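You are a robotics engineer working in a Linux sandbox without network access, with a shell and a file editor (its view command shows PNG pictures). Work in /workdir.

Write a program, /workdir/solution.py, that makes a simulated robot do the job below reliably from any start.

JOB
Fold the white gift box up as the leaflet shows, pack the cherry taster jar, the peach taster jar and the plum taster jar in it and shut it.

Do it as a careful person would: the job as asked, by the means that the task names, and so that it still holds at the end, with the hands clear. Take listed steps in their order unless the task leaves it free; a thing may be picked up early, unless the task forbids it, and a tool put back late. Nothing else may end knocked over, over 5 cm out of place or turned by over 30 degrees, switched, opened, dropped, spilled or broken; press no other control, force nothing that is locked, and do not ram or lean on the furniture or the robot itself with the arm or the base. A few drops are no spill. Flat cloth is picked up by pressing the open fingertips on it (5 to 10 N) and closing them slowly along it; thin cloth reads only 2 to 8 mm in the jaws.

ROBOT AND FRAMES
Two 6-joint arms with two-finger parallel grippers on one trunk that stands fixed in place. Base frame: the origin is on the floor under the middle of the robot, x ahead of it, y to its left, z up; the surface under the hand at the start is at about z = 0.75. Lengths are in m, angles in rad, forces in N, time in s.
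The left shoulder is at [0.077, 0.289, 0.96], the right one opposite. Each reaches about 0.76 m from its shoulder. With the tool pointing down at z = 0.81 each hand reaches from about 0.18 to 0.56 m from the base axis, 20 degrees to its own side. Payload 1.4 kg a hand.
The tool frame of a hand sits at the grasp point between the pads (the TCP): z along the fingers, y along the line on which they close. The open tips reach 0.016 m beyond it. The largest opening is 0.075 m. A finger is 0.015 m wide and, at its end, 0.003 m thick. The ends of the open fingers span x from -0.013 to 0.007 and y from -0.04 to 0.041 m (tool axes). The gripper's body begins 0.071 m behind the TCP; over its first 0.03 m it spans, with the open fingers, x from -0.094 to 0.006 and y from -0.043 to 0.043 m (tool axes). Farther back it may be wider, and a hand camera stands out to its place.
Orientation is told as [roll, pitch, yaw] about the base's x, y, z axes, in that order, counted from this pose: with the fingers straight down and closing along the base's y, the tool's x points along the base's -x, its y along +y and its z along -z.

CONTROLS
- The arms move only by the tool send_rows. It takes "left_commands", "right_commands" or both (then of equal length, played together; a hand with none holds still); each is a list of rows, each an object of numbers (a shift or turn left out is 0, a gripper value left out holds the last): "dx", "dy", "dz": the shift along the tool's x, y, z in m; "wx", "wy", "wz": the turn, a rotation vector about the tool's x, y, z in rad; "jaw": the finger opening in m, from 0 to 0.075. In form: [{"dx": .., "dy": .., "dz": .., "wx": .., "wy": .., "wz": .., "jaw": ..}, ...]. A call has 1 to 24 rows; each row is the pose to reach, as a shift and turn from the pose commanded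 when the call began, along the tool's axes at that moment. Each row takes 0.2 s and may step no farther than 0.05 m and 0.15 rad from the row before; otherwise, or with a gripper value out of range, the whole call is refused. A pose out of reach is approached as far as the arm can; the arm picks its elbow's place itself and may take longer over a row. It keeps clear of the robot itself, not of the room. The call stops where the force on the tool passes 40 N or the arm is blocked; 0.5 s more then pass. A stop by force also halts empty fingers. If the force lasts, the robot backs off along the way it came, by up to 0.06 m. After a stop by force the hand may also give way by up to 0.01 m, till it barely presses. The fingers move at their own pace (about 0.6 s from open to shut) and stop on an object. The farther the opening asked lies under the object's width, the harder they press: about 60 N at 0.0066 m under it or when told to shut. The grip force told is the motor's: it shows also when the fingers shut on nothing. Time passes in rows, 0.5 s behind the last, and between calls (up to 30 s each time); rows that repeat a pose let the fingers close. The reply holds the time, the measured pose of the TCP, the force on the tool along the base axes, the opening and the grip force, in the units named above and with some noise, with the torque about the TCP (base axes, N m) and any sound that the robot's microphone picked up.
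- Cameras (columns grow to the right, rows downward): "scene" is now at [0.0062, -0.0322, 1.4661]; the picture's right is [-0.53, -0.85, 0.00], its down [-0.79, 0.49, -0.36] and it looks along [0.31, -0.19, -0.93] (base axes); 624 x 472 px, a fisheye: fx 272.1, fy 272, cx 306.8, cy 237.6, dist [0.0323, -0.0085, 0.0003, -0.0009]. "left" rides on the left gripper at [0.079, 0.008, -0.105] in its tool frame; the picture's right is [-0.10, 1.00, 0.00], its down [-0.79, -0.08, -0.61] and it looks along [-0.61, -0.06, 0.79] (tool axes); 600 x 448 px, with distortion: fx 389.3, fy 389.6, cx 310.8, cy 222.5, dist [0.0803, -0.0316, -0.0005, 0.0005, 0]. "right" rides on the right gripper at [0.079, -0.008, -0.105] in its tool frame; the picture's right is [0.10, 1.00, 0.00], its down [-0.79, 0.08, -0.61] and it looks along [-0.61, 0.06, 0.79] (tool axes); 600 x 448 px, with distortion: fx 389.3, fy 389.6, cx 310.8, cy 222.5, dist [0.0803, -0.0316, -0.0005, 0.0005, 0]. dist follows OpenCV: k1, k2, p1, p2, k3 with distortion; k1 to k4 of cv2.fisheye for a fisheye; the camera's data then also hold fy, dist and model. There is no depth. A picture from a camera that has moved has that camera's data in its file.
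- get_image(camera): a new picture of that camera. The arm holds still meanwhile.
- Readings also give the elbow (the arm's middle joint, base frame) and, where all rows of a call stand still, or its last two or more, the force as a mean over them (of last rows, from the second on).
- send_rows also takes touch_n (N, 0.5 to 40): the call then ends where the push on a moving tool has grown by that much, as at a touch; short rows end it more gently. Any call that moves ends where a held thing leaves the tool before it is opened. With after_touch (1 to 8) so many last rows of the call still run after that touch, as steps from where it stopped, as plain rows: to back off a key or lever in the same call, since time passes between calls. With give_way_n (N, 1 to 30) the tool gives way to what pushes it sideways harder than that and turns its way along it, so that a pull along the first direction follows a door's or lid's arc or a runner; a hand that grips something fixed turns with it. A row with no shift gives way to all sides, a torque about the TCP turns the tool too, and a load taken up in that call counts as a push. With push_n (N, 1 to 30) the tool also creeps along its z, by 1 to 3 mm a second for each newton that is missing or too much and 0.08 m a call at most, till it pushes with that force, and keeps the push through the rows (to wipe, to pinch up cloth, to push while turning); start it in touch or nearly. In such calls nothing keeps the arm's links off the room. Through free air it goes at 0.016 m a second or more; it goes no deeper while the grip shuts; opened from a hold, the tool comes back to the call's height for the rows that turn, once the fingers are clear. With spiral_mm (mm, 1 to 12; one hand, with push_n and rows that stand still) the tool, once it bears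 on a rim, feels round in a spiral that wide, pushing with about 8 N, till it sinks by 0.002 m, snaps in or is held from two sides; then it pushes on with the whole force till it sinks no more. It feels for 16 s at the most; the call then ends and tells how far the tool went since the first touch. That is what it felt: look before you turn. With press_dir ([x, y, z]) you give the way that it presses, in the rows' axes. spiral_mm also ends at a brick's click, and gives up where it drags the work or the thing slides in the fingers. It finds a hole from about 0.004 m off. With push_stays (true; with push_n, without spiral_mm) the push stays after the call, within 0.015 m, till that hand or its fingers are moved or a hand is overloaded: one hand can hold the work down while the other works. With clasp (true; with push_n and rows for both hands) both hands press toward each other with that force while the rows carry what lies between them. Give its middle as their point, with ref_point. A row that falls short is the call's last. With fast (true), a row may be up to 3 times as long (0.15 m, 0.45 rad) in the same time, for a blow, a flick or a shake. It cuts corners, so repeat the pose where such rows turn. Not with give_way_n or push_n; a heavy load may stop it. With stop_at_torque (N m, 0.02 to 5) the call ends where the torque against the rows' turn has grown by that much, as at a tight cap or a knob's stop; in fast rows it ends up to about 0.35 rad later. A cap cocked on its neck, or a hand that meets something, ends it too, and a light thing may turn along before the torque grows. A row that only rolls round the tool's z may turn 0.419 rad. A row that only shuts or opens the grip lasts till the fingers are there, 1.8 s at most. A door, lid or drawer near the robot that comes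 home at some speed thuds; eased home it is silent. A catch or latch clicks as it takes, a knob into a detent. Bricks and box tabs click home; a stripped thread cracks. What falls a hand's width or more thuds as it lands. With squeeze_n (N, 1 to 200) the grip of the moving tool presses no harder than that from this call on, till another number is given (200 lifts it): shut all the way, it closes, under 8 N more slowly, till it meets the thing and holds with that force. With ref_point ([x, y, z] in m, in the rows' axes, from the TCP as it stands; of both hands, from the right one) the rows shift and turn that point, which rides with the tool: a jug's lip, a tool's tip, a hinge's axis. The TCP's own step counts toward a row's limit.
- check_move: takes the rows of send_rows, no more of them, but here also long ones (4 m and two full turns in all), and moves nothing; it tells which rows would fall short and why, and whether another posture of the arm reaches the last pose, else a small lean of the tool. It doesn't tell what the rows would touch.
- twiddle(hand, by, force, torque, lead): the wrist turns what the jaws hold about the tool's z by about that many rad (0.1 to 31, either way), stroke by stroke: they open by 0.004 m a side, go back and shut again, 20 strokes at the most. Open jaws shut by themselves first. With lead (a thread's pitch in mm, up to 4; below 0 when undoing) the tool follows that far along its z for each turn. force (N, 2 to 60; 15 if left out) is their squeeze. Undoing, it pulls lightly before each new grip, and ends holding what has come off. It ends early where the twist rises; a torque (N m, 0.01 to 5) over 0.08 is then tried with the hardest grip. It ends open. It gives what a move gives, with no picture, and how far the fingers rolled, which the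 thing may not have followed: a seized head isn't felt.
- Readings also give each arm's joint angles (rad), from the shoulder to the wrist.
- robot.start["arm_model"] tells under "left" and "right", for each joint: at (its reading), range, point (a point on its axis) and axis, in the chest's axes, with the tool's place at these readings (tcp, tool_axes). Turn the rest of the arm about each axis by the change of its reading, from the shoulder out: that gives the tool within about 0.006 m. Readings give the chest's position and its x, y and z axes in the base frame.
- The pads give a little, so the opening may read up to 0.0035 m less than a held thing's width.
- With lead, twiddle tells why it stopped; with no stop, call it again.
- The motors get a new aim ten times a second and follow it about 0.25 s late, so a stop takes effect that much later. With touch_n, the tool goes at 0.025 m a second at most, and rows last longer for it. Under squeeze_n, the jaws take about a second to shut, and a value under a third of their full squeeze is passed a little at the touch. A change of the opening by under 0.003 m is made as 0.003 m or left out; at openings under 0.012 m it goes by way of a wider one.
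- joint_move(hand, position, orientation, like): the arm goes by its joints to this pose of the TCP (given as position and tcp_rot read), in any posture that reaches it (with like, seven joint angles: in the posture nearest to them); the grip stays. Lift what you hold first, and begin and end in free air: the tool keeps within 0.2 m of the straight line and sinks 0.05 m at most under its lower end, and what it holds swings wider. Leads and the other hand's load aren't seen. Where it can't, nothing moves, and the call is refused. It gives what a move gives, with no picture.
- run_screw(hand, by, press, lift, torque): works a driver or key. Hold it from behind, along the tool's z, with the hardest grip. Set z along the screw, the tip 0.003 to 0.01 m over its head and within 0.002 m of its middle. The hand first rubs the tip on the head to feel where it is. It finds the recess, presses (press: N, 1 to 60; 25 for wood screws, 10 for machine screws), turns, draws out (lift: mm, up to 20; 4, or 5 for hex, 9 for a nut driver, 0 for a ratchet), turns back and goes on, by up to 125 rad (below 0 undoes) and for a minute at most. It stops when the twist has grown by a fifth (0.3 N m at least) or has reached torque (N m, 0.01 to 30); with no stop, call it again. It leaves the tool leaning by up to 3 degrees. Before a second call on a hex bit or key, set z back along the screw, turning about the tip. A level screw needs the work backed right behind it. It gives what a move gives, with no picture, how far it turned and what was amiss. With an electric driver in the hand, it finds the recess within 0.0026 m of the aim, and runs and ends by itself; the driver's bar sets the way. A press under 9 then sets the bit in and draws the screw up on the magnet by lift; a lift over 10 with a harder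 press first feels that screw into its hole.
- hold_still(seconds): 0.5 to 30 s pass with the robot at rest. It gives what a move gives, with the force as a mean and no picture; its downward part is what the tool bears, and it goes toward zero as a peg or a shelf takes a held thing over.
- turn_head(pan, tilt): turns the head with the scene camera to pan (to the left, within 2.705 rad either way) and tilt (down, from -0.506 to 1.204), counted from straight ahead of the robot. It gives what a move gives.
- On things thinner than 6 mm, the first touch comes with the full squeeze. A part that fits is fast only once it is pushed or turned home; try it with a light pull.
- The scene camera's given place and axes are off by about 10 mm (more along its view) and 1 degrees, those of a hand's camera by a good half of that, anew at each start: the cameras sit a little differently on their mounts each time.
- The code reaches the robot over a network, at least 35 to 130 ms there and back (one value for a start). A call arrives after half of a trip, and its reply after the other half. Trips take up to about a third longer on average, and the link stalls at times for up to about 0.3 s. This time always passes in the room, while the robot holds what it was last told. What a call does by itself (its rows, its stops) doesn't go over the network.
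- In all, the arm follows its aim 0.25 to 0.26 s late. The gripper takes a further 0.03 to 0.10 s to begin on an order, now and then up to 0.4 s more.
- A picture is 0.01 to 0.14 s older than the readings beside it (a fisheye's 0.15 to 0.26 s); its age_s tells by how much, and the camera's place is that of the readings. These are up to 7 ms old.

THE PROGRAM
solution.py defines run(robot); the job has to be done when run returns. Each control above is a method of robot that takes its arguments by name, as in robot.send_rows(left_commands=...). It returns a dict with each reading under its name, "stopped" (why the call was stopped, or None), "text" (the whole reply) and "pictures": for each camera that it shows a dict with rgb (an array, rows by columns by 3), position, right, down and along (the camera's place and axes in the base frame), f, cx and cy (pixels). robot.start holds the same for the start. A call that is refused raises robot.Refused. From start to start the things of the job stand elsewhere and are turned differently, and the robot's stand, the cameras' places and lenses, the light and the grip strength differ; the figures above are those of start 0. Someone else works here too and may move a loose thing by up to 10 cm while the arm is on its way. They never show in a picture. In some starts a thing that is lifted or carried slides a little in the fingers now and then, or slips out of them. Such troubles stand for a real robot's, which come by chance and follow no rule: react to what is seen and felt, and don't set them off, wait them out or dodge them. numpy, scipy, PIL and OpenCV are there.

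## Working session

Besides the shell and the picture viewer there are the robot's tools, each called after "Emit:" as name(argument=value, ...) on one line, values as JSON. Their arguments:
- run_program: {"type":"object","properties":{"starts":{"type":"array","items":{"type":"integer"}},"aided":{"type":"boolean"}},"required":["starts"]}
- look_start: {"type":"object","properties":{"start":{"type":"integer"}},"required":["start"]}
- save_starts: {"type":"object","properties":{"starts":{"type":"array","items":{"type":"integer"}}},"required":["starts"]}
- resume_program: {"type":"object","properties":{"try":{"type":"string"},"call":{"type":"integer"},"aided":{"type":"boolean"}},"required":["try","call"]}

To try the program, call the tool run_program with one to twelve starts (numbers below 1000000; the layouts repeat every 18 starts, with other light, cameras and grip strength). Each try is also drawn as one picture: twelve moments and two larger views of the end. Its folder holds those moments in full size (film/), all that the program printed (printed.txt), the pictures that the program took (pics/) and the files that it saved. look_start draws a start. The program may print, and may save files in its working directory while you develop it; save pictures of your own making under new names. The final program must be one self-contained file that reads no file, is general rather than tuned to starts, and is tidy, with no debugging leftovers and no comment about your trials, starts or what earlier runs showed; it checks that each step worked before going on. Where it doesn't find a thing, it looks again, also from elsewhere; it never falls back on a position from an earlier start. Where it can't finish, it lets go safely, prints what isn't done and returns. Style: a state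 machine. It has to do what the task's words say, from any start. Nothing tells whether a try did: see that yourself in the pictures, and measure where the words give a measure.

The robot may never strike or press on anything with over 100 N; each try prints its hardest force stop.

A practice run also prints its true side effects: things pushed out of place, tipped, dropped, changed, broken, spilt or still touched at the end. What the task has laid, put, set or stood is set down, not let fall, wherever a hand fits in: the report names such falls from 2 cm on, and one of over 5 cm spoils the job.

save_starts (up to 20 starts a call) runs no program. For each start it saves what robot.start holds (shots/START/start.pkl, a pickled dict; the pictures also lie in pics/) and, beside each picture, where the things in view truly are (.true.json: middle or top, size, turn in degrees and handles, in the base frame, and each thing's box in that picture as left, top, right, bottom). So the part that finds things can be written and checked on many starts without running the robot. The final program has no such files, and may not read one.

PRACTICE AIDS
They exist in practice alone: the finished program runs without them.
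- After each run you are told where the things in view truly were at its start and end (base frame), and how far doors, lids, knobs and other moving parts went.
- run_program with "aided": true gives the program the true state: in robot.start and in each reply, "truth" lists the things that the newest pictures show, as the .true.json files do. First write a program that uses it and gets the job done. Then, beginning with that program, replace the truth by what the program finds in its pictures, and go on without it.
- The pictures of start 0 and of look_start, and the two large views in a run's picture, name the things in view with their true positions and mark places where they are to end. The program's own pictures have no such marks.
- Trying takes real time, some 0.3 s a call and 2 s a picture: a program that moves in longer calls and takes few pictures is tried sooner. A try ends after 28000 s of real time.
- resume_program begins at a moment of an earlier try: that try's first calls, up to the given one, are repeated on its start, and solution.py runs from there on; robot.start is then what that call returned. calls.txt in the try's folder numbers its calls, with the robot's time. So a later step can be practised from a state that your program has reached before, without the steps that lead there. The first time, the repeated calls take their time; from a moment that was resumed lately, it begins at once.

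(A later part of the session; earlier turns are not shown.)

```bash
cd /workdir && cat src/track.py src/find.py src/plan.py
```

```text
# ---------------------------------------------------------------- following the box in pictures

def edge_samples(step=5 * MM):
    """Points along the panels' outlines: panel, place, outward normal and whether the edge is cut."""
    rows = []
    for k, p in enumerate(PANELS):
        corners = p.outline
        sense = np.sign(cv2.contourArea(corners.astype(np.float32), True))
        for i, (a, b) in enumerate(zip(corners, np.roll(corners, -1, 0))):
            length = np.linalg.norm(b - a)
            n = int(length / step + 0.2)
            for t in (np.arange(n) + 0.5) / max(n, 1):
                rows.append((k, *(a + t * (b - a)), *(sense * np.array([b[1] - a[1], a[0] - b[0]]) / length), i not in p.creases))
    rows = np.array(rows, float)
    return rows[:, 0].astype(int), rows[:, 1:3], rows[:, 3:5], rows[:, 5] > 0


def lineage():
    """Which creases move which panel."""
    moves = np.zeros((len(PANELS), len(PANELS)), bool)
    for k, p in enumerate(PANELS[1:], 1):
        moves[k] = moves[INDEX[p.parent]]
        moves[k, k] = True
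    return moves


EDGE_PANEL, EDGE_POINT, EDGE_NORMAL, EDGE_CUT = edge_samples()
MOVES = lineage()


def first_hit(frames, eye, pts):
    """For rays from the eye through points: the nearest panel met, and how far along (1 is at the point)."""
    nearest, which = np.full(len(pts), np.inf), np.full(len(pts), -1)
    for k, (p, F) in enumerate(zip(PANELS, frames)):
        origin, rays = (eye - F[:3, 3]) @ F[:3, :3], (pts - eye) @ F[:3, :3]
        level = CARD if origin[2] > CARD / 2 else 0.0
        t = (level - origin[2]) / np.where(abs(rays[:, 2]) < 1e-9, 1e-9, rays[:, 2])
        hit = (t > 0) & (t < nearest) & (p.beyond((origin + rays * t[:, None]).T) < 0)
        nearest[hit], which[hit] = t[hit], k
    return nearest, which


def visible_edges(box, view, T):
    """The edge points that a camera at T should show: panel, place, outward direction, and contrast class."""
    frames = box.frames
    eye = T[:3, 3]
    R, p = frames[EDGE_PANEL, :3, :3], frames[EDGE_PANEL, :3, 3]
    height = ((eye - p) * R[:, :, 2]).sum(1) - CARD / 2
    X = np.einsum("nij,nj->ni", R, np.c_[EDGE_POINT, CARD * (height > 0)]) + p
    N = np.einsum("nij,nj->ni", R[:, :, :2], EDGE_NORMAL)
    to_eye = eye - X
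    distance = np.linalg.norm(to_eye, axis=1)
    px = view.project(X, T)
    ok = (px > 4).all(1) & (px < view.size - 5).all(1) & (to_eye @ T[:3, 2] < -0.5 * distance * (not view.fisheye) - 0.02)
    ok[ok] = first_hit(frames, eye, X[ok] - N[ok] * 0.3 * MM)[0] > 1 - 2.5 * MM / distance[ok]
    k, X, N, cut, distance, height = EDGE_PANEL[ok], X[ok], N[ok], EDGE_CUT[ok], distance[ok], height[ok]
    facing = ((eye - X) * N).sum(1) / distance
    sideways = N + (X - eye) / distance[:, None] * facing[:, None]
    sideways /= np.linalg.norm(sideways, axis=1, keepdims=True) + 1e-9
    behind = first_hit(frames, eye, X + sideways * 2.5 * MM)[1]
    broad = abs(height) / distance > 0.15
    strong = broad & ((behind < 0) | (cut & (facing > 0.3)))
    return k[strong], X[strong], N[strong], np.cross(frames[k[strong], :3, 2], N[strong])


class Sight:
    """A picture made ready for finding the card's edges."""

    def __init__(self, view, T, balls):
        self.view, self.T = view, T
        rgb = cv2.GaussianBlur(view.rgb.astype(np.float32), (0, 0), 0.7)
        self.pale = np.log(rgb[..., 2] + 12)
        self.hidden = np.zeros(self.pale.shape, np.float32)
        centres = apply(inv(T), balls[:, :3])
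        ring = np.linspace(0, 2 * np.pi, 12, endpoint=False)
        for c, r in zip(centres, balls[:, 3] + 3 * MM):
            if c[2] > 0.3 * norm(c) and norm(c) > 1.2 * r:
                u = unit(np.cross(c, EX))
                rim = c + r * (np.outer(np.cos(ring), u) + np.outer(np.sin(ring), np.cross(unit(c), u)))
                cv2.fillConvexPoly(self.hidden, np.clip(view.pixels(rim), -2000, 2000).astype(np.int32), 1)

    def profiles(self, px, normals, offsets):
        """How much each place along the normals looks like the end of a white face."""
        at = (px[:, None] + normals[:, None] * offsets[:, None]).astype(np.float32)
        step = normals[:, None].astype(np.float32) * 0.8
        grab = lambda img, p: cv2.remap(img, p[..., 0], p[..., 1], cv2.INTER_LINEAR, borderMode=cv2.BORDER_REPLICATE)
        drop = grab(self.pale, at - step) - grab(self.pale, at + step)
        peak = (drop >= np.roll(drop, 1, 1)) & (drop > np.roll(drop, -1, 1))
        peak[:, [0, -1]] = False
        return np.clip((drop - 0.05) / 0.15, 0, 1) * peak * (grab(self.hidden, at) < 0.5)


def skew_rows(G, X):
    """Rows of the Jacobian for a small turn about the origin and a shift."""
    return np.c_[np.cross(X, G), G]


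def fit(box, sights, pose_sd, angle_sd, camera_sd, reach=(24, 12, 6, 3, 2)):
    """Fit the box and the cameras' poses to the edges in some pictures, each held to its prior by a spread."""
    n = len(PANELS)
    sd = np.r_[pose_sd, angle_sd, np.concatenate(camera_sd)] + 1e-7
    x = np.zeros(len(sd))

    def state(x):
        eyes = [nudged(sight.T, c) for sight, c in zip(sights, x[6 + n:].reshape(-1, 6))]
        return Box(nudged(box.T, x[:6]), box.angles + x[6:6 + n]), eyes

    for span in reach:
        now, eyes = state(x)
        frames = now.frames
        pivots = np.array([apply(F, p.pivot) for F, p in zip(frames, PANELS)])
        axes = np.array([F[:3, :3] @ p.axis for F, p in zip(frames, PANELS)])
        offsets = np.arange(-2 * span - 1, 2 * span + 1.1, 0.25 if span < 4 else 0.5)
        rows, votes, panels = [], [], []
        for i, (sight, T) in enumerate(zip(sights, eyes)):
            k, X, N, along = visible_edges(now, sight.view, T)
            if not len(k):
                continue
            px = sight.view.project(X, T)
            D = np.stack([sight.view.project(X + e * 1e-4, T) - px for e in np.eye(3)], -1) / 1e-4
            tangent = np.einsum("nij,nj->ni", D, along)
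            normals = np.c_[tangent[:, 1], -tangent[:, 0]] / (np.linalg.norm(tangent, axis=1, keepdims=True) + 1e-9)
            G = np.einsum("ni,nij->nj", normals, D)
            sign = np.sign((G * N).sum(1))[:, None]
            normals, G = normals * sign, G * sign
            J = np.zeros((len(k), len(x)))
            J[:, :6] = skew_rows(G, X - now.T[:3, 3])
            J[:, 6:6 + n] = (np.cross(axes[None], X[:, None] - pivots[None]) * G[:, None]).sum(2) * MOVES[k]
            J[:, 6 + n + 6 * i:12 + n + 6 * i] = -skew_rows(G, X - T[:3, 3])
            seen = sight.hidden[px[:, 1].astype(int), px[:, 0].astype(int)] < 0.5
            rows.append(J[seen] * sd)
            votes.append(sight.profiles(px, normals, offsets)[seen])
            panels.append(k[seen])
        if not rows:
            return None
        J, V, k = np.vstack(rows), np.vstack(votes), np.concatenate(panels)
        step = np.zeros(len(x))
        for width in span * np.array([1, 1, 0.8, 0.6, 0.5, 0.4, 0.4]):
            w = V * np.exp(-0.5 * ((offsets - (J @ step)[:, None]) / width) ** 2)
            total = w.sum(1)
            weight = total / (total + 0.15) / (1.5 ** 2 + width ** 2)
            H = (J.T * weight) @ J + np.eye(len(x))
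            step = np.linalg.solve(H, J.T @ (weight * (w @ offsets) / (total + 1e-9)) - x / sd)
        x = x + step * sd
    now, eyes = state(x)
    matched = total > 0.3
    return Fit(now, eyes, np.linalg.inv(H) * np.outer(sd, sd), np.bincount(k, minlength=n), np.bincount(k[matched], minlength=n))


class Fit:
    def __init__(self, box, cameras, cov, expected, found):
        self.box, self.cameras, self.cov, self.expected, self.found = box, cameras, cov, expected, found
        self.sd = np.sqrt(np.diag(cov))
        self.share = found.sum() / max(expected.sum(), 1)


# ---------------------------------------------------------------- finding things from above

def path_samples(corners, step=5 * MM):
    """Points along an anticlockwise path, and its outward normals."""
    points, normals = [], []
    for a, b in zip(np.array(corners[:-1], float), np.array(corners[1:], float)):
        t = np.arange(step / 2, norm(b - a), step) / norm(b - a)
        points += list(a + t[:, None] * (b - a))
        normals += [unit([b[1] - a[1], a[0] - b[0]])] * len(t)
    return np.array(points), np.array(normals)


def blank_outline():
    beside = np.c_[EDGE_POINT + 4 * MM * EDGE_NORMAL].T
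    free = np.min([p.beyond(beside) for p in PANELS], 0) > 0
    return EDGE_POINT[free], EDGE_NORMAL[free]


TRAY = np.array([120, 260, 11]) * MM
LEAFLET = np.array([420, 200, 270]) * MM
BLANK_OUTLINE = blank_outline()
TRAY_OUTLINE = path_samples(TRAY[:2] / 2 * [(-1, -1), (1, -1), (1, 1), (-1, 1), (-1, -1)])
LEAFLET_FOOT = path_samples([(0.08, 0.23), (0, 0.21), (0, -0.21), (0.08, -0.23)])
TABLE_CORNER = path_samples([(0, 0.9), (0, 0), (0.55, 0)], 10 * MM)


class Plan:
    """A picture laid out on a level, as if seen from straight above."""
    STEP = 4 * MM
    XS, YS = np.arange(0.05, 1.0, STEP), np.arange(-0.7, 0.8, STEP)

    def __init__(self, sight, height):
        grid = vec(self.XS[:, None], self.YS, TABLE + height)
        self.red, self.green, self.blue = np.log(np.moveaxis(sight.view.sample(grid, T=sight.T), -1, 0) + np.float32(8))
        self.clear = sight.view.sample(grid, 1 - sight.hidden, sight.T)

    def match(self, feature, contrast, outline, yaws, blur=1.0, allowed=None):
        """The best place of an outline within which a feature is higher than outside, and the share that fits."""
        smooth = cv2.GaussianBlur(feature, (0, 0), blur)
        slope = np.array(np.gradient(smooth)) * 2.5 * blur
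        slope *= self.clear / np.maximum(np.hypot(*slope), contrast)
        size = 2 * int(norm(outline[0]).max() / self.STEP) + 5
        best = -1, None
        for yaw in yaws:
            points, normals = (v @ turn(yaw * EZ)[:2, :2].T for v in outline)
            kernels = np.zeros((size, size, 2), np.float32)
            np.add.at(kernels, tuple((points / self.STEP + size // 2).round().astype(int).T), -normals / len(points))
            score = sum(cv2.filter2D(slope[i], -1, kernels[..., i], borderType=cv2.BORDER_CONSTANT) for i in (0, 1))
            if allowed is not None:
                score *= allowed
            i, j = np.unravel_index(score.argmax(), score.shape)
            if score[i, j] > best[0]:
                best = score[i, j], on_table(self.XS[i], self.YS[j], yaw)
        return best


def find_blank(sight):
    plan = Plan(sight, CARD)
    return plan.match(plan.blue, 0.15, BLANK_OUTLINE, np.arange(-180, 180, 2.5) * DEG, 1.3)


def find_tray(sight):
    plan = Plan(sight, TRAY[2])
    return plan.match(plan.red - plan.green, 0.25, TRAY_OUTLINE, np.arange(-90, 90, 2.5) * DEG)


def find_table(sight):
    """The table's near right corner; the table lies along its x and y."""
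    plan = Plan(sight, 0)
    plan.clear[plan.XS < 0.215] *= 0.3
    return plan.match(plan.red - plan.blue, 0.25, TABLE_CORNER, np.arange(-60, 60, 1.5) * DEG, 2)


def find_leaflet(sight, table):
    """The middle of the leaflet's foot; the leaflet leans along its x."""
    plan = Plan(sight, 0)
    depth = apply(inv(table), vec(plan.XS[:, None], plan.YS, TABLE))[..., 0]
    return plan.match(plan.blue, 0.25, LEAFLET_FOOT, heading(table) + np.arange(-30, 31, 1.5) * DEG, 1.3, (depth > 0.3) & (depth < 0.7))


# ---------------------------------------------------------------- room to move

# Balls (x, z or x, y, z, then radius) that fill a finger and the rest of a hand, in the tool frame.
FINGER = np.array([(-3.5, 13.5, 2), (3.5, 13.5, 2), (-10, 6, 2.5), (3.5, 6, 2.5), (-17, -3, 3), (-7, -3, 3), (3, -3, 3),
                   (-26, -13, 4), (-12, -13, 4), (2, -13, 4), (-37, -24, 6), (-18, -24, 6), (0, -24, 6),
                   (-55, -38, 8), (-37, -38, 8), (-19, -38, 8), (-2, -38, 8),
                   (-88, -54, 12), (-67, -52, 12), (-45, -54, 12), (-23, -54, 12), (-2, -54, 12)]) * MM
BODY = np.array([(x, y, -76, 19) for x in (-80, -44, -8) for y in (-28, 0, 28)]
                + [(-44, 0, -110, 33), (-44, 0, -150, 34), (0, 0, -122, 9), (22, 0, -122, 9), (44, 0, -122, 9),
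                   (84, 0, -112, 27)]) * MM
HAND = np.vstack([np.c_[FINGER[:, 0], s * FINGER[:, 2], FINGER[:, 1:]] for s in (1, -1)] + [BODY])
OPENING = np.outer(np.repeat([0.5, -0.5, 0], [len(FINGER), len(FINGER), len(BODY)]), EY)
RADII = np.r_[HAND[:, 3], np.array([37, 40] + [42] * 10 + [45]) * MM].astype(np.float32)
DEPTH = np.r_[TIP[2] - HAND[:, 2], [0.2] * 4]
OUTER = len(DEPTH)
NEED = np.clip(2 * MM + 0.08 * DEPTH, 2 * MM, 14 * MM).astype(np.float32)
COARSE = np.flatnonzero((RADII > 7 * MM) | (RADII < 2.2 * MM))


def balls(arm, q, jaw, base=None):
    """The centres of the balls that fill an arm, from its fingertips back to its foot."""
    T, P, axes = arm.chain.forward(q)
    foot, shoulder, elbow, wrist, bend = np.moveaxis(P, -2, 0)[:5]
    back, steps = np.cross(unit(wrist - elbow), axes[..., 2, :]), np.linspace(0, 1, 5)
    links = [2 * bend - apply(T, arm.chain.wrist), bend] + [wrist + t * (elbow - wrist + back * 50 * MM) for t in steps]
    links += [elbow + t * (shoulder - elbow) for t in steps] + [foot]
    hand = apply(T, HAND[:, :3] + np.asarray(jaw)[..., None, None] * OPENING)
    centres = np.concatenate([hand, np.stack(links, -2)], -2).astype(np.float32)
    return apply((arm.base() if base is None else base).astype(np.float32), centres)


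def both_balls(arm, q, jaw, give=0):
    """An arm's balls as they truly lie and as the robot is told; both must keep clear of the other arm's."""
    return np.array([balls(arm, q, jaw), balls(arm, q - arm.bend(q) + give, jaw, np.eye(4))])


def standing(arm):
    return both_balls(arm, arm.q[None], arm.gap, arm.chain.inverse(arm.aim)[0] - arm.chain.inverse(arm.reading)[0])


class Slab:
    """An obstacle: an upright block, or with a radius a round thing."""

    def __init__(self, x, y, yaw, length, width, top, radius=0.0):
        self.seat, self.half, self.top, self.radius = on_table(x, y, yaw), np.array([length, width]) / 2, top, radius
        self.back = inv(self.seat).astype(np.float32)

    def distance(self, pts):
        """How far points (3 by n) are from the block."""
        d = self.back[:3, :3] @ pts + self.back[:3, 3:]
        outside = lambda d: np.sqrt((np.maximum(d, 0) ** 2).sum(0)) + np.minimum(d.max(0), 0)
        return outside(np.array([outside(abs(d[:2]) - self.half[:, None].astype(np.float32)) - self.radius, d[2] - self.top]))


ROBOT_BODY = [Slab(0, 0, 0, 0.32, 0.84, 0.15), Slab(0, 0, 0, 0.12, 0.12, 0.8)]


def columns(pts):
    return np.ascontiguousarray(pts.reshape(-1, 3).T, np.float32)


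def gap_among(pts, obstacles):
    flat = columns(pts)
    return np.min([slab.distance(flat) for slab in obstacles] + [np.ones_like(flat[0])], 0).reshape(pts.shape[:-1])


# A room is a clearance in units of its need: 1 is the least that is comfortable.

def room_at(centres, box, seat, touched=(), depth=0):
    """The outer balls' room at the box; the fingers' ends may touch some panels."""
    local = apply(inv(seat).astype(np.float32), centres[:, :OUTER])
    gap = box.distance(columns(local), touched, np.tile(DEPTH < depth, len(local)))
    return (gap.reshape(-1, OUTER) - RADII[:OUTER]) / NEED


def room_around(centres, things):
    """The outer balls' room at things on the table and, true or told, at the robot's body."""
    outer = centres[..., :OUTER, :]
    gap = np.minimum(gap_among(outer[0], things), gap_among(outer, ROBOT_BODY).min(0))
    return (gap - RADII[:OUTER]) / (NEED + 6 * MM)


def room_between(a, b):
    """The room of one arm's coarse balls from the other arm."""
    a, b, radii = a[..., COARSE, :], b[..., COARSE, :], RADII[COARSE]
    squares = -2 * a @ np.swapaxes(b, -1, -2)
    squares += (a * a).sum(-1)[..., None] + 1e-6
    squares += (b * b).sum(-1)[..., None, :]
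    gaps = np.sqrt(squares, out=squares)
    gaps -= radii[:, None]
    return (gaps.min(-2).min(0) - radii) / (14 * MM)


def free_room(arm, q, jaw, other, box, things):
    """The rooms of an arm's postures among all that stands still."""
    centres = both_balls(arm, q, jaw)
    near = np.minimum(room_at(centres[0], box.local(), box.seat()), room_around(centres, things))
    return np.c_[near, room_between(standing(other), centres)]


def lack(room):
    """Shortfalls for rooms: a mild one below 1.6 and a steep one below 0.8."""
    return np.concatenate([1.6 - room, 4 * (0.8 - room)], -1)


def cost_of(shortfalls):
    return (np.maximum(shortfalls, 0) ** 2).sum(-1)


def newton_step(value, slope, damping, least, most):
    """The bounded, damped step that does most for linearised shortfalls."""
    near = value > -0.3 * abs(slope).sum(1)
    value, slope = value[near], slope[near]
    step, held = np.zeros(len(least)), np.zeros(len(least), bool)
    for share in (1, 0.6, 0.6, 0.6, 0.5, 0.5):
        active = value + slope @ step > 0
        pull = slope[active].T @ (value + slope @ step)[active] + damping * step
        held = ((step <= least) & (pull > 0)) | ((step >= most) & (pull < 0))
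        step = np.clip(step - share * np.linalg.solve(slope[active].T @ slope[active] + np.diag(damping + 1e9 * held), pull), least, most)
    return step


def descend(shortfalls, x, lo, hi, rounds):
    """Lower the cost from each row of x; every round goes on with only so many of the best."""
    span = hi - lo
    probes = np.vstack([np.zeros(len(span)), np.diag(span)[span > 0] * 1e-3])
    tries = [dict(cost=np.inf, next=row, damping=1.0) for row in x]
    for count in rounds:
        tries = sorted(tries, key=lambda t: t["cost"])[:count]
        values = shortfalls(np.vstack([t["next"] + probes for t in tries])).reshape(len(tries), len(probes), -1)
        for t, value in zip(tries, values):
            cost = cost_of(value[0])
            t["damping"] *= 0.5 if cost < t["cost"] else 5
            if cost < t["cost"]:
                t.update(cost=cost, x=t["next"], value=value[0], slope=(value[1:] - value[0]).T / 1e-3)
            least, most = ((bound - t["x"])[span > 0] / span[span > 0] for bound in (lo, hi))
            step = newton_step(t["value"], t["slope"], t["damping"] * (20 * t["cost"] + 5), least, most)
            t["next"] = t["x"] + step @ probes[1:] / 1e-3
    best = min(tries, key=lambda t: t["cost"])
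    return best["x"], best["cost"]


def route(arm, goal, jaw, other, box, things):
    """Joint angles that lead an arm through free air to a goal, or None."""
    start, t = arm.q, np.linspace(0, 1, 9)[1:, None]

    def judge(vias):
        stops = np.concatenate([np.tile(start, (len(vias), 1, 1)), vias.reshape(-1, 2, 6), np.tile(goal, (len(vias), 1, 1))], 1)
        legs = np.diff(stops, axis=1)
        q = stops[:, :-1, None] + t * legs[:, :, None]
        room = free_room(arm, q.reshape(-1, 6), jaw, other, box, things).reshape(len(vias), -1)
        length = (legs * [2, 2, 2, 1, 1, 0.7]).reshape(len(vias), -1)
        return np.c_[2 * lack(room), 0.3 * (4 - room), length, -length], room.min(1)

    lo, hi = np.tile(arm.chain.lo + 0.15, 2), np.tile(arm.chain.hi - 0.15, 2)
    least = min(0.4, free_room(arm, np.array([start, goal]), jaw, other, box, things).min() - 0.3)
    vias = straight = np.r_[(2 * start + goal) / 3, (start + 2 * goal) / 3]
    for spread, enough in ((0.3, 3), (0.7, least), (1.2, least)):
        if judge(vias[None])[1][0] > enough:
            break
        tries = np.clip(straight + spread * RANDOM.normal(size=(40, 12)), lo, hi)
        tries = tries[np.argsort(cost_of(judge(tries)[0]))]
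        vias = descend(lambda x: judge(x)[0], tries, lo, hi, [2] * 2 + [1] * 5)[0]
    return np.vstack([vias.reshape(2, 6), goal]) if judge(vias[None])[1][0] > least else None


def tool_turn(lean_x, lean_y, roll):
    """A tool rolled about the vertical, its fingers then swung toward x and y by these angles."""
    return turn(vec(lean_y, -lean_x, 0)) @ turn(vec(0, 0, roll)) @ DOWN


def placed(R, p, point=TIP):
    """The tool pose that has a point of the tool at p."""
    return pose(R, p - rotate(R, point))


def backed(T, distance):
    return shifted(T, -np.asarray(distance)[..., None] * T[..., :3, 2])


GAZE = unit([-0.42, 0, 0.91])


def viewpoints(arm, target, distance, count):
    """Random reachable postures whose camera has the target in the clear part of its picture."""
    R = tool_turn(*RANDOM.uniform(-1.1, 1.1, (2, count)), RANDOM.uniform(-np.pi, np.pi, count))
    q, leeway = arm.solve(placed(R, target, arm.mount[:3, 3] + GAZE * RANDOM.uniform(*distance, (count, 1))))
    return q[leeway > 0.15]
```

```bash
cd /workdir && cat src/rig.py src/step.py src/jobs.py
```

```text
# ---------------------------------------------------------------- the robot

class Rig:
    """Moves the arms along paths of true joint angles, and takes pictures."""

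    def __init__(self, robot):
        self.robot = robot
        self.arms = [Arm(robot.start, side) for side in ("left", "right")]
        self.scene_error = np.zeros(6)
        self.reply = robot.start

    def other(self, arm):
        return self.arms[arm is self.arms[0]]

    def take(self, reply):
        self.reply = reply
        for arm in self.arms:
            arm.read(reply)
        return reply

    def rows(self, ways, speed):
        """For each arm its pose and opening in every row, along straight lines between the aims of its joints."""
        stops = np.arange(len(next(iter(ways.values()))))
        along = lambda way, t: np.stack([np.interp(t, stops, k) for k in way.T], -1)
        t, steps = np.linspace(0, stops[-1], 16 * stops[-1] + 1), []
        for arm, way in ways.items():
            fine = along(way, t)
            T = arm.chain.forward(fine[:, :6])[0]
            steps += [norm(np.diff(T[:, :3, 3], axis=0)) / (0.2 * speed),
                      norm(rotvec(T[1:, :3, :3] @ np.swapaxes(T[:-1, :3, :3], 1, 2))) / min(0.13, 1.2 * speed),
                      np.abs(np.diff(fine[:, :6], axis=0)).max(1) / 0.16, np.abs(np.diff(fine[:, 6])) / 0.02]
        count = np.r_[0, np.cumsum(np.max(steps, 0) + 1e-6)]
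        t = np.interp(np.linspace(0, count[-1], int(count[-1]) + 2)[1:], count, t)
        paths = {arm: along(way, t) for arm, way in ways.items()}
        return {arm: list(zip(arm.chain.forward(path[:, :6])[0], path[:, 6])) for arm, path in paths.items()}

    def move_together(self, motions, speed=0.18, rest=0, dwell=0, **options):
        """Take arms through joint angles, leaning on the soft joints so that the fingertips exert given loads."""
        ways = {}
        for arm, (qs, jaws, loads) in motions.items():
            aims = np.vstack([arm.chain.inverse(arm.aim)[0], qs - arm.bend(qs) + arm.give(qs, loads)])
            ways[arm] = np.c_[aims, np.r_[arm.jaw, np.broadcast_to(jaws, len(qs))]]
        steps = {arm: rows + rows[-1:] * rest for arm, rows in self.rows(ways, speed).items()}
        while any(steps.values()):
            commands, before = {}, {}
            for arm, rows in steps.items():
                before[arm] = [arm.aim] + [T for T, _ in rows]
                back, sent, last = inv(arm.aim), [], rows[-1][1]
                for arm.aim, jaw in rows[:24]:
                    D = back @ arm.aim
                    sent.append(dict(zip(("dx", "dy", "dz", "wx", "wy", "wz"), map(float, np.r_[D[:3, 3], rotvec(D[:3, :3])]))))
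                    if abs(jaw - arm.jaw) > 4 * MM or (jaw == last and jaw != arm.jaw):
                        sent[-1]["jaw"] = arm.jaw = float(np.clip(jaw, 0, WIDE))
                commands[arm.side + "_commands"] = sent
                del rows[:24]
            if self.take(self.robot.send_rows(**commands, **options))["stopped"]:
                for arm in motions:
                    arm.aim = arm.reading
                return False
            short = re.search(r"out of reach.*?row (\d+).*?short by ([\d.]+) m and ([\d.]+) rad", self.reply["text"])
            if short:
                print('SHORT', self.reply["text"][short.start()-12:short.end()].replace("\n"," "))
                for arm in motions:
                    last, missed = before[arm][int(short[1]) - 1:][:2]
                    step = difference(missed, last)
                    lost = (float(short[2]) + 0.1 * float(short[3])) / (norm(step[3:]) + 0.1 * norm(step[:3]) + 1e-9)
                    arm.aim, arm.astray = nudged(last, max(1 - lost, 0) * step), True
                return False
        if dwell:
            self.take(self.robot.hold_still(seconds=dwell))
        return True

    def settle(self, arm):
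        """In free air, tell an arm its pose anew if a row has fallen short."""
        if arm.astray:
            T, angles = arm.reading, self.reply[arm.side + "_joint angles"]
            turned = Rotation.from_matrix(T[:3, :3] @ DOWN).as_euler("xyz")
            try:
                self.take(self.robot.joint_move(hand=arm.side, position=T[:3, 3].tolist(), orientation=turned.tolist(), like=list(angles)))
                arm.aim, arm.astray = T, False
            except self.robot.Refused:
                pass

    def move(self, arm, qs, jaws=None, **options):
        return self.move_together({arm: (np.atleast_2d(qs), arm.jaw if jaws is None else jaws, np.zeros(6))}, **options)

    def sight(self, arm=None):
        """A picture from a hand's camera, or from the scene camera, with the camera's true pose."""
        name = arm.side if arm else "scene"
        self.picture = self.robot.get_image(camera=name)
        view = View(self.picture["pictures"][name])
        T = arm.camera(view.T) if arm else nudged(view.T, self.scene_error)
        return Sight(view, T, np.vstack([np.c_[balls(a, a.q, a.gap), RADII] for a in self.arms]))


# ---------------------------------------------------------------- planning a step for one or two hands

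class Key:
    """A pose of a hand in the frame of the box's seat, for many candidate plans at once.

    Keys are played by stage; those of two hands in the same stage are played together.
    """

    def __init__(self, stage, T, jaw, box, force=np.zeros(3), touched=(), depth=30 * MM, torque=np.zeros(3), gap=None,
                 speed=0.1, rest=0, **options):
        self.stage, self.T, self.jaw, self.box, self.touched, self.depth = stage, T, jaw, box, touched, depth
        self.force, self.torque = (np.broadcast_to(v, T.shape[:-2] + (3,)) for v in (force, torque))
        self.gap, self.fixed = np.broadcast_to(jaw if gap is None else gap, T.shape[:-2]), False
        self.pace = dict(speed=speed, rest=rest, **options)

    def load(self, seat):
        return np.concatenate([rotate(seat, self.force), rotate(seat, self.torque)], -1)


def moments(all_keys):
    """The keys in their order; each moment tells for the hands that move which of their keys they go to."""
    order = []
    for stage in sorted({key.stage for keys in all_keys for key in keys}):
        lists = [[(hand, i) for i, key in enumerate(keys) if key.stage == stage] for hand, keys in enumerate(all_keys)]
        order += [dict(pairs) for pairs in zip(*filter(None, lists))]
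    return order


class Job:
    """What the hands do in one step, the holding hand first, and the search for the details of their motions.

    A plan is a row of numbers: those of each motion, then the x, y and yaw of the box's seat.
    """

    def __init__(self, cell, *motions):
        self.cell, self.motions = cell, motions
        self.lo, self.hi = np.array([b for m in motions for b in m.bounds], float).T
        self.cuts = np.cumsum([len(m.bounds) for m in motions])

    def keys(self, x):
        all_keys = [m.keys(*part) for m, part in zip(self.motions, np.split(x.T, self.cuts))]
        for key in all_keys[-1]:
            if key.fixed:
                key.T = inv(on_table(*x.T[-3:])) @ key.T
        return all_keys

    def reach(self, arm, seats, keys):
        """An arm's joint angles at its keys, how far they give there, and the room that is left to its limits."""
        T, load = seats @ np.array([key.T for key in keys]), np.array([key.load(seats) for key in keys])
        q, leeway = arm.solve(T)
        levers = arm.levers(q)
        give = (levers * load[..., None, :]).sum(-1) / STIFFNESS
        lag, tips = norm((levers[..., :3] * give[..., None]).sum(-2)), apply(T, TIP)
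        borne = np.where(tips[..., 2] < TABLE + 10 * MM, self.cell.inside_table(tips) / (8 * MM), 9)
        jumps = abs(np.diff(q, axis=0)).max(2) * np.array([[a.fixed == b.fixed] for a, b in zip(keys, keys[1:])])
        return q, give, np.vstack([leeway / 0.07, arm.leeway(q + give) / 0.07, (78 * MM - lag) / (7 * MM), borne, (1.3 - jumps) / 0.25]).T

    def rooms(self, arms, x):
        """All the room that plans leave, and what else speaks against them."""
        seats, all_keys = on_table(*x[:, -3:].T), self.keys(x)
        rooms, centres, now, seen = [], [], {}, set()
        for arm, keys in zip(arms, all_keys):
            q, give, room = self.reach(arm, seats, keys)
            centres.append(both_balls(arm, q, np.array([key.gap for key in keys]), give))
            rooms += [room, room_around(centres[-1], self.cell.things).min(0)]
        for moment in moments(all_keys):
            for hand, i in moment.items():
                now[hand] = all_keys[hand][i], centres[hand][:, i]
            box = all_keys[hand][i].box or box
            for key, at in now.values():
                if (id(key.T), key.gap.flat[0], id(box)) not in seen:
                    rooms.append(room_at(at[0], box, seats, key.touched, key.depth))
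                    seen.add((id(key.T), key.gap.flat[0], id(box)))
            if len(now) == 2:
                rooms.append(room_between(now[0][1], now[1][1]))
        flaws = self.motions[0].strain(*all_keys)
        for m, part in zip(self.motions, np.split(x.T, self.cuts)):
            flaws = flaws + m.flaws(*part)
            rooms += [np.transpose([room]) for room in m.rooms(*part)]
        return np.hstack(rooms), np.transpose(flaws)

    def shortfalls(self, arms, x):
        rooms, flaws = self.rooms(arms, x)
        return np.c_[lack(rooms), flaws, -flaws, self.cell.seat_lack(on_table(*x[:, -3:].T))]

    def guesses(self, arms, lo, hi, count):
        """Random plans that are within easy reach: for each of some seats the best few of many draws for each hand."""
        seats = RANDOM.uniform(lo[-3:], hi[-3:], (400, 3))
        seats = seats[np.argsort(cost_of(self.cell.seat_lack(on_table(*seats.T))))[:40]]
        x = RANDOM.uniform(lo, hi, (1600, len(lo)))
        x[:, -3:] = np.repeat(seats, 40, 0)
        parts, total = [], 0
        for arm, keys, part in zip(arms, self.keys(x), np.split(x, self.cuts, 1)):
            cost = cost_of(lack(self.reach(arm, on_table(*x[:, -3:].T), keys)[2])).reshape(40, 40)
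            best = (np.argsort(cost)[:, :5] + 40 * np.arange(40)[:, None]).ravel()
            parts.append(part[best])
            total = total + cost.ravel()[best]
        x = np.hstack(parts + [np.repeat(seats, 5, 0)])[np.argsort(total)[:100]]
        return x[np.argsort(cost_of(self.shortfalls(arms, x)))[:count]]

    def search(self, arms, roam, rounds, first=None):
        """A plan for these arms, with the box where it is or up to a distance away."""
        seat = self.cell.box.seat()
        here, span = np.r_[seat[:2, 3], heading(seat)], roam * np.array([1, 1, 14])
        lo, hi = np.r_[self.lo, here - span], np.r_[self.hi, here + span]
        x = self.guesses(arms, lo, hi, rounds[0]) if first is None else [np.clip(first, lo, hi)]
        return Choice(self, arms, *descend(lambda x: self.shortfalls(arms, x), x, lo, hi, rounds))

    def best(self, roam=0.0, effort=2):
        """Search with each arm in each part; search again while the best plan is cramped; then polish it."""
        rounds = [5] * 3 + [3] * 3 + [1] * 3
        choices = [self.search(arms, roam, rounds) for arms in (self.cell.arms, self.cell.arms[::-1])]
        for _ in range(effort):
            first = min(choices, key=lambda choice: choice.cost)
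            if first.room < 1:
                choices += [self.search(c.arms, roam, rounds) for c in choices[:2] if c.cost < 4 * first.cost + 50]
        first = min(choices, key=lambda choice: choice.cost)
        return self.search(first.arms, roam, [1] * 8, first.x)


class Choice:
    """A job with its details settled."""

    def __init__(self, job, arms, x, cost):
        self.job, self.arms, self.x, self.cost = job, arms, x, cost
        self.room = job.rooms(arms, x[None])[0].min()
        self.seat, self.keys = on_table(*x[-3:]), job.keys(x)


LID_PARTS = ("lid", "tuck", ("wing", 1), ("wing", -1))
ALONG_WALL = (-80, 80)


def pry_job(box):
    return Press(box, "back", ALONG_WALL, (60, 100), vec(0, -3, -21)), Pry(box, 10.5)


def raise_front_job(box):
    return (Press(box, "floor", ALONG_WALL, (-25, 10), vec(0, -2, -21)),
            Sweep(box, "front", [ALONG_WALL, (-105, -98)], [ALONG_WALL, (-102, -98)], 70, early=True))


def raise_back_job(box):
    return (Press(box, "floor", ALONG_WALL, (-30, 20), -20 * EZ),
            Sweep(box, "back", [(-100, 100), (170, 258)], [(-75, 75), (140, 250)], 110, touched=LID_PARTS))


def crease_back_job(box):
    stops = []
    for back, lid, along, down in ((80, 2, 0.7, 3), (105, 2, 1.3, 5), (130, 2, 0.8, 7.5), (153, -3, 0.3, 10), (125, 0, 0.5, 3), (90, 2, 0, 1)):
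        state = box.flat().folded({"back": back, "lid": lid})
        stops.append((state, vec(0, -along, -down), state.spot("lid", 0, 126, 0), 12 * (down == 10)))
    return (Pinch(box, LID_PARTS, (-110, 110), (180, 210), (-np.pi, 0), stops),)


def crease_front_job(box):
    return (Press(box, "floor", ALONG_WALL, (15, 45), vec(0, -3.5, -21)),
            Sweep(box, "front", [ALONG_WALL, (-105, -98)], [ALONG_WALL, (-99, -94)], 168, 2.2))


def ear_job(box, wall, side):
    return Press(box, "floor", ALONG_WALL, (-35, 35), -20 * EZ), Stroke(box, (wall + " ear", side), 160)


def pinch_front(box, states, downs, xs=(-72, 72)):
    stops = [(state, -down * EZ, None, 0) for state, down in zip(states, downs)]
    return (Pinch(box, ("front",), xs, (-92, -80), (0.6, np.pi - 0.6), stops),)


def carry_job(box, stops):
    flat = box.flat()
    states = [flat.at(raised(stop, 28 * MM)) for stop in stops]
    if box["front"] < 60:
        states = [(state, 0 * EZ, None, 0) for state in states] + [(flat.at(stops[-1]), -EZ, None, 0)]
        return (Pinch(box, LID_PARTS, (-110, 110), (150, 250), (-np.pi, 0), states),)
    states += [flat.at(stops[-1]).folded({"front": a}) for a in (90, 86)]
    return pinch_front(box, states, [0] * len(stops) + [1.5, 1.5])


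def tilt_job(box, side):
    outer = ("outer", side)
    angles = list(np.linspace(box[outer], 62, 4)[1:]) + [30]
    states = [box.folded({outer: a, "front": 86}).flat(outer) for a in angles] + [box.folded({outer: 30, "front": a}).flat() for a in (90, 86)]
    return pinch_front(box, states, [3.5, 4, 4.5, 1, 1, 1], sorted((side * 25, side * 72)))


def right_back_job(box):
    stops = [(box.flat().folded({"back": a, "lid": box["lid"] + extra}), -EZ, None, 0) for a, extra in ((93, 10), (86, 0))]
    return (Pinch(box, LID_PARTS, (-110, 110), (150, 250), (-np.pi, 0), stops),)


def roll_job(box, side):
    return Press(box, "floor", sorted((-side * 70, side * 10)), (-30, 30), -18 * EZ), Roll(box, side)


def press_side(box, side, force):
    return Press(box, ("top", side), (side * 158.5,) * 2, (-30, 30), -force * EZ, lying=False)


def seat_job(box, side):
    return (press_side(box, side, 22),)


def wing_job(box, side):
    wing, flat = ("wing", side), box.flat()
    stops = [(flat.folded({wing: a}), -1.5 * EZ, None, 10 * (a > 110)) for a in (40, 80, 115, 70) if a > min(box[wing], 65)]
    ways = sorted((-np.pi / 2, -np.pi / 2 - side * 1.9))
    return press_side(box, -side, 12), Pinch(box, (wing,), sorted((side * 102, side * 122)), (150, 185), ways, stops)


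def tuck_job(box, most=108):
    states = [(box.flat().folded({"lid": 0, "tuck": a}), a) for a in (40, 80, most, 0.6 * most) if a > min(box["tuck"], 65)]
    stops = [(state, -(7 if a in (40, 80, most) else 1) * EZ, state.spot("tuck", 0, 213, 1.5), 10 * (a == most)) for state, a in states]
    return (Pinch(box, ("tuck",), (-65, 65), (230, 252), (-np.pi, 0), stops),)


def shut_job(box):
    return (Shut(box),)
```

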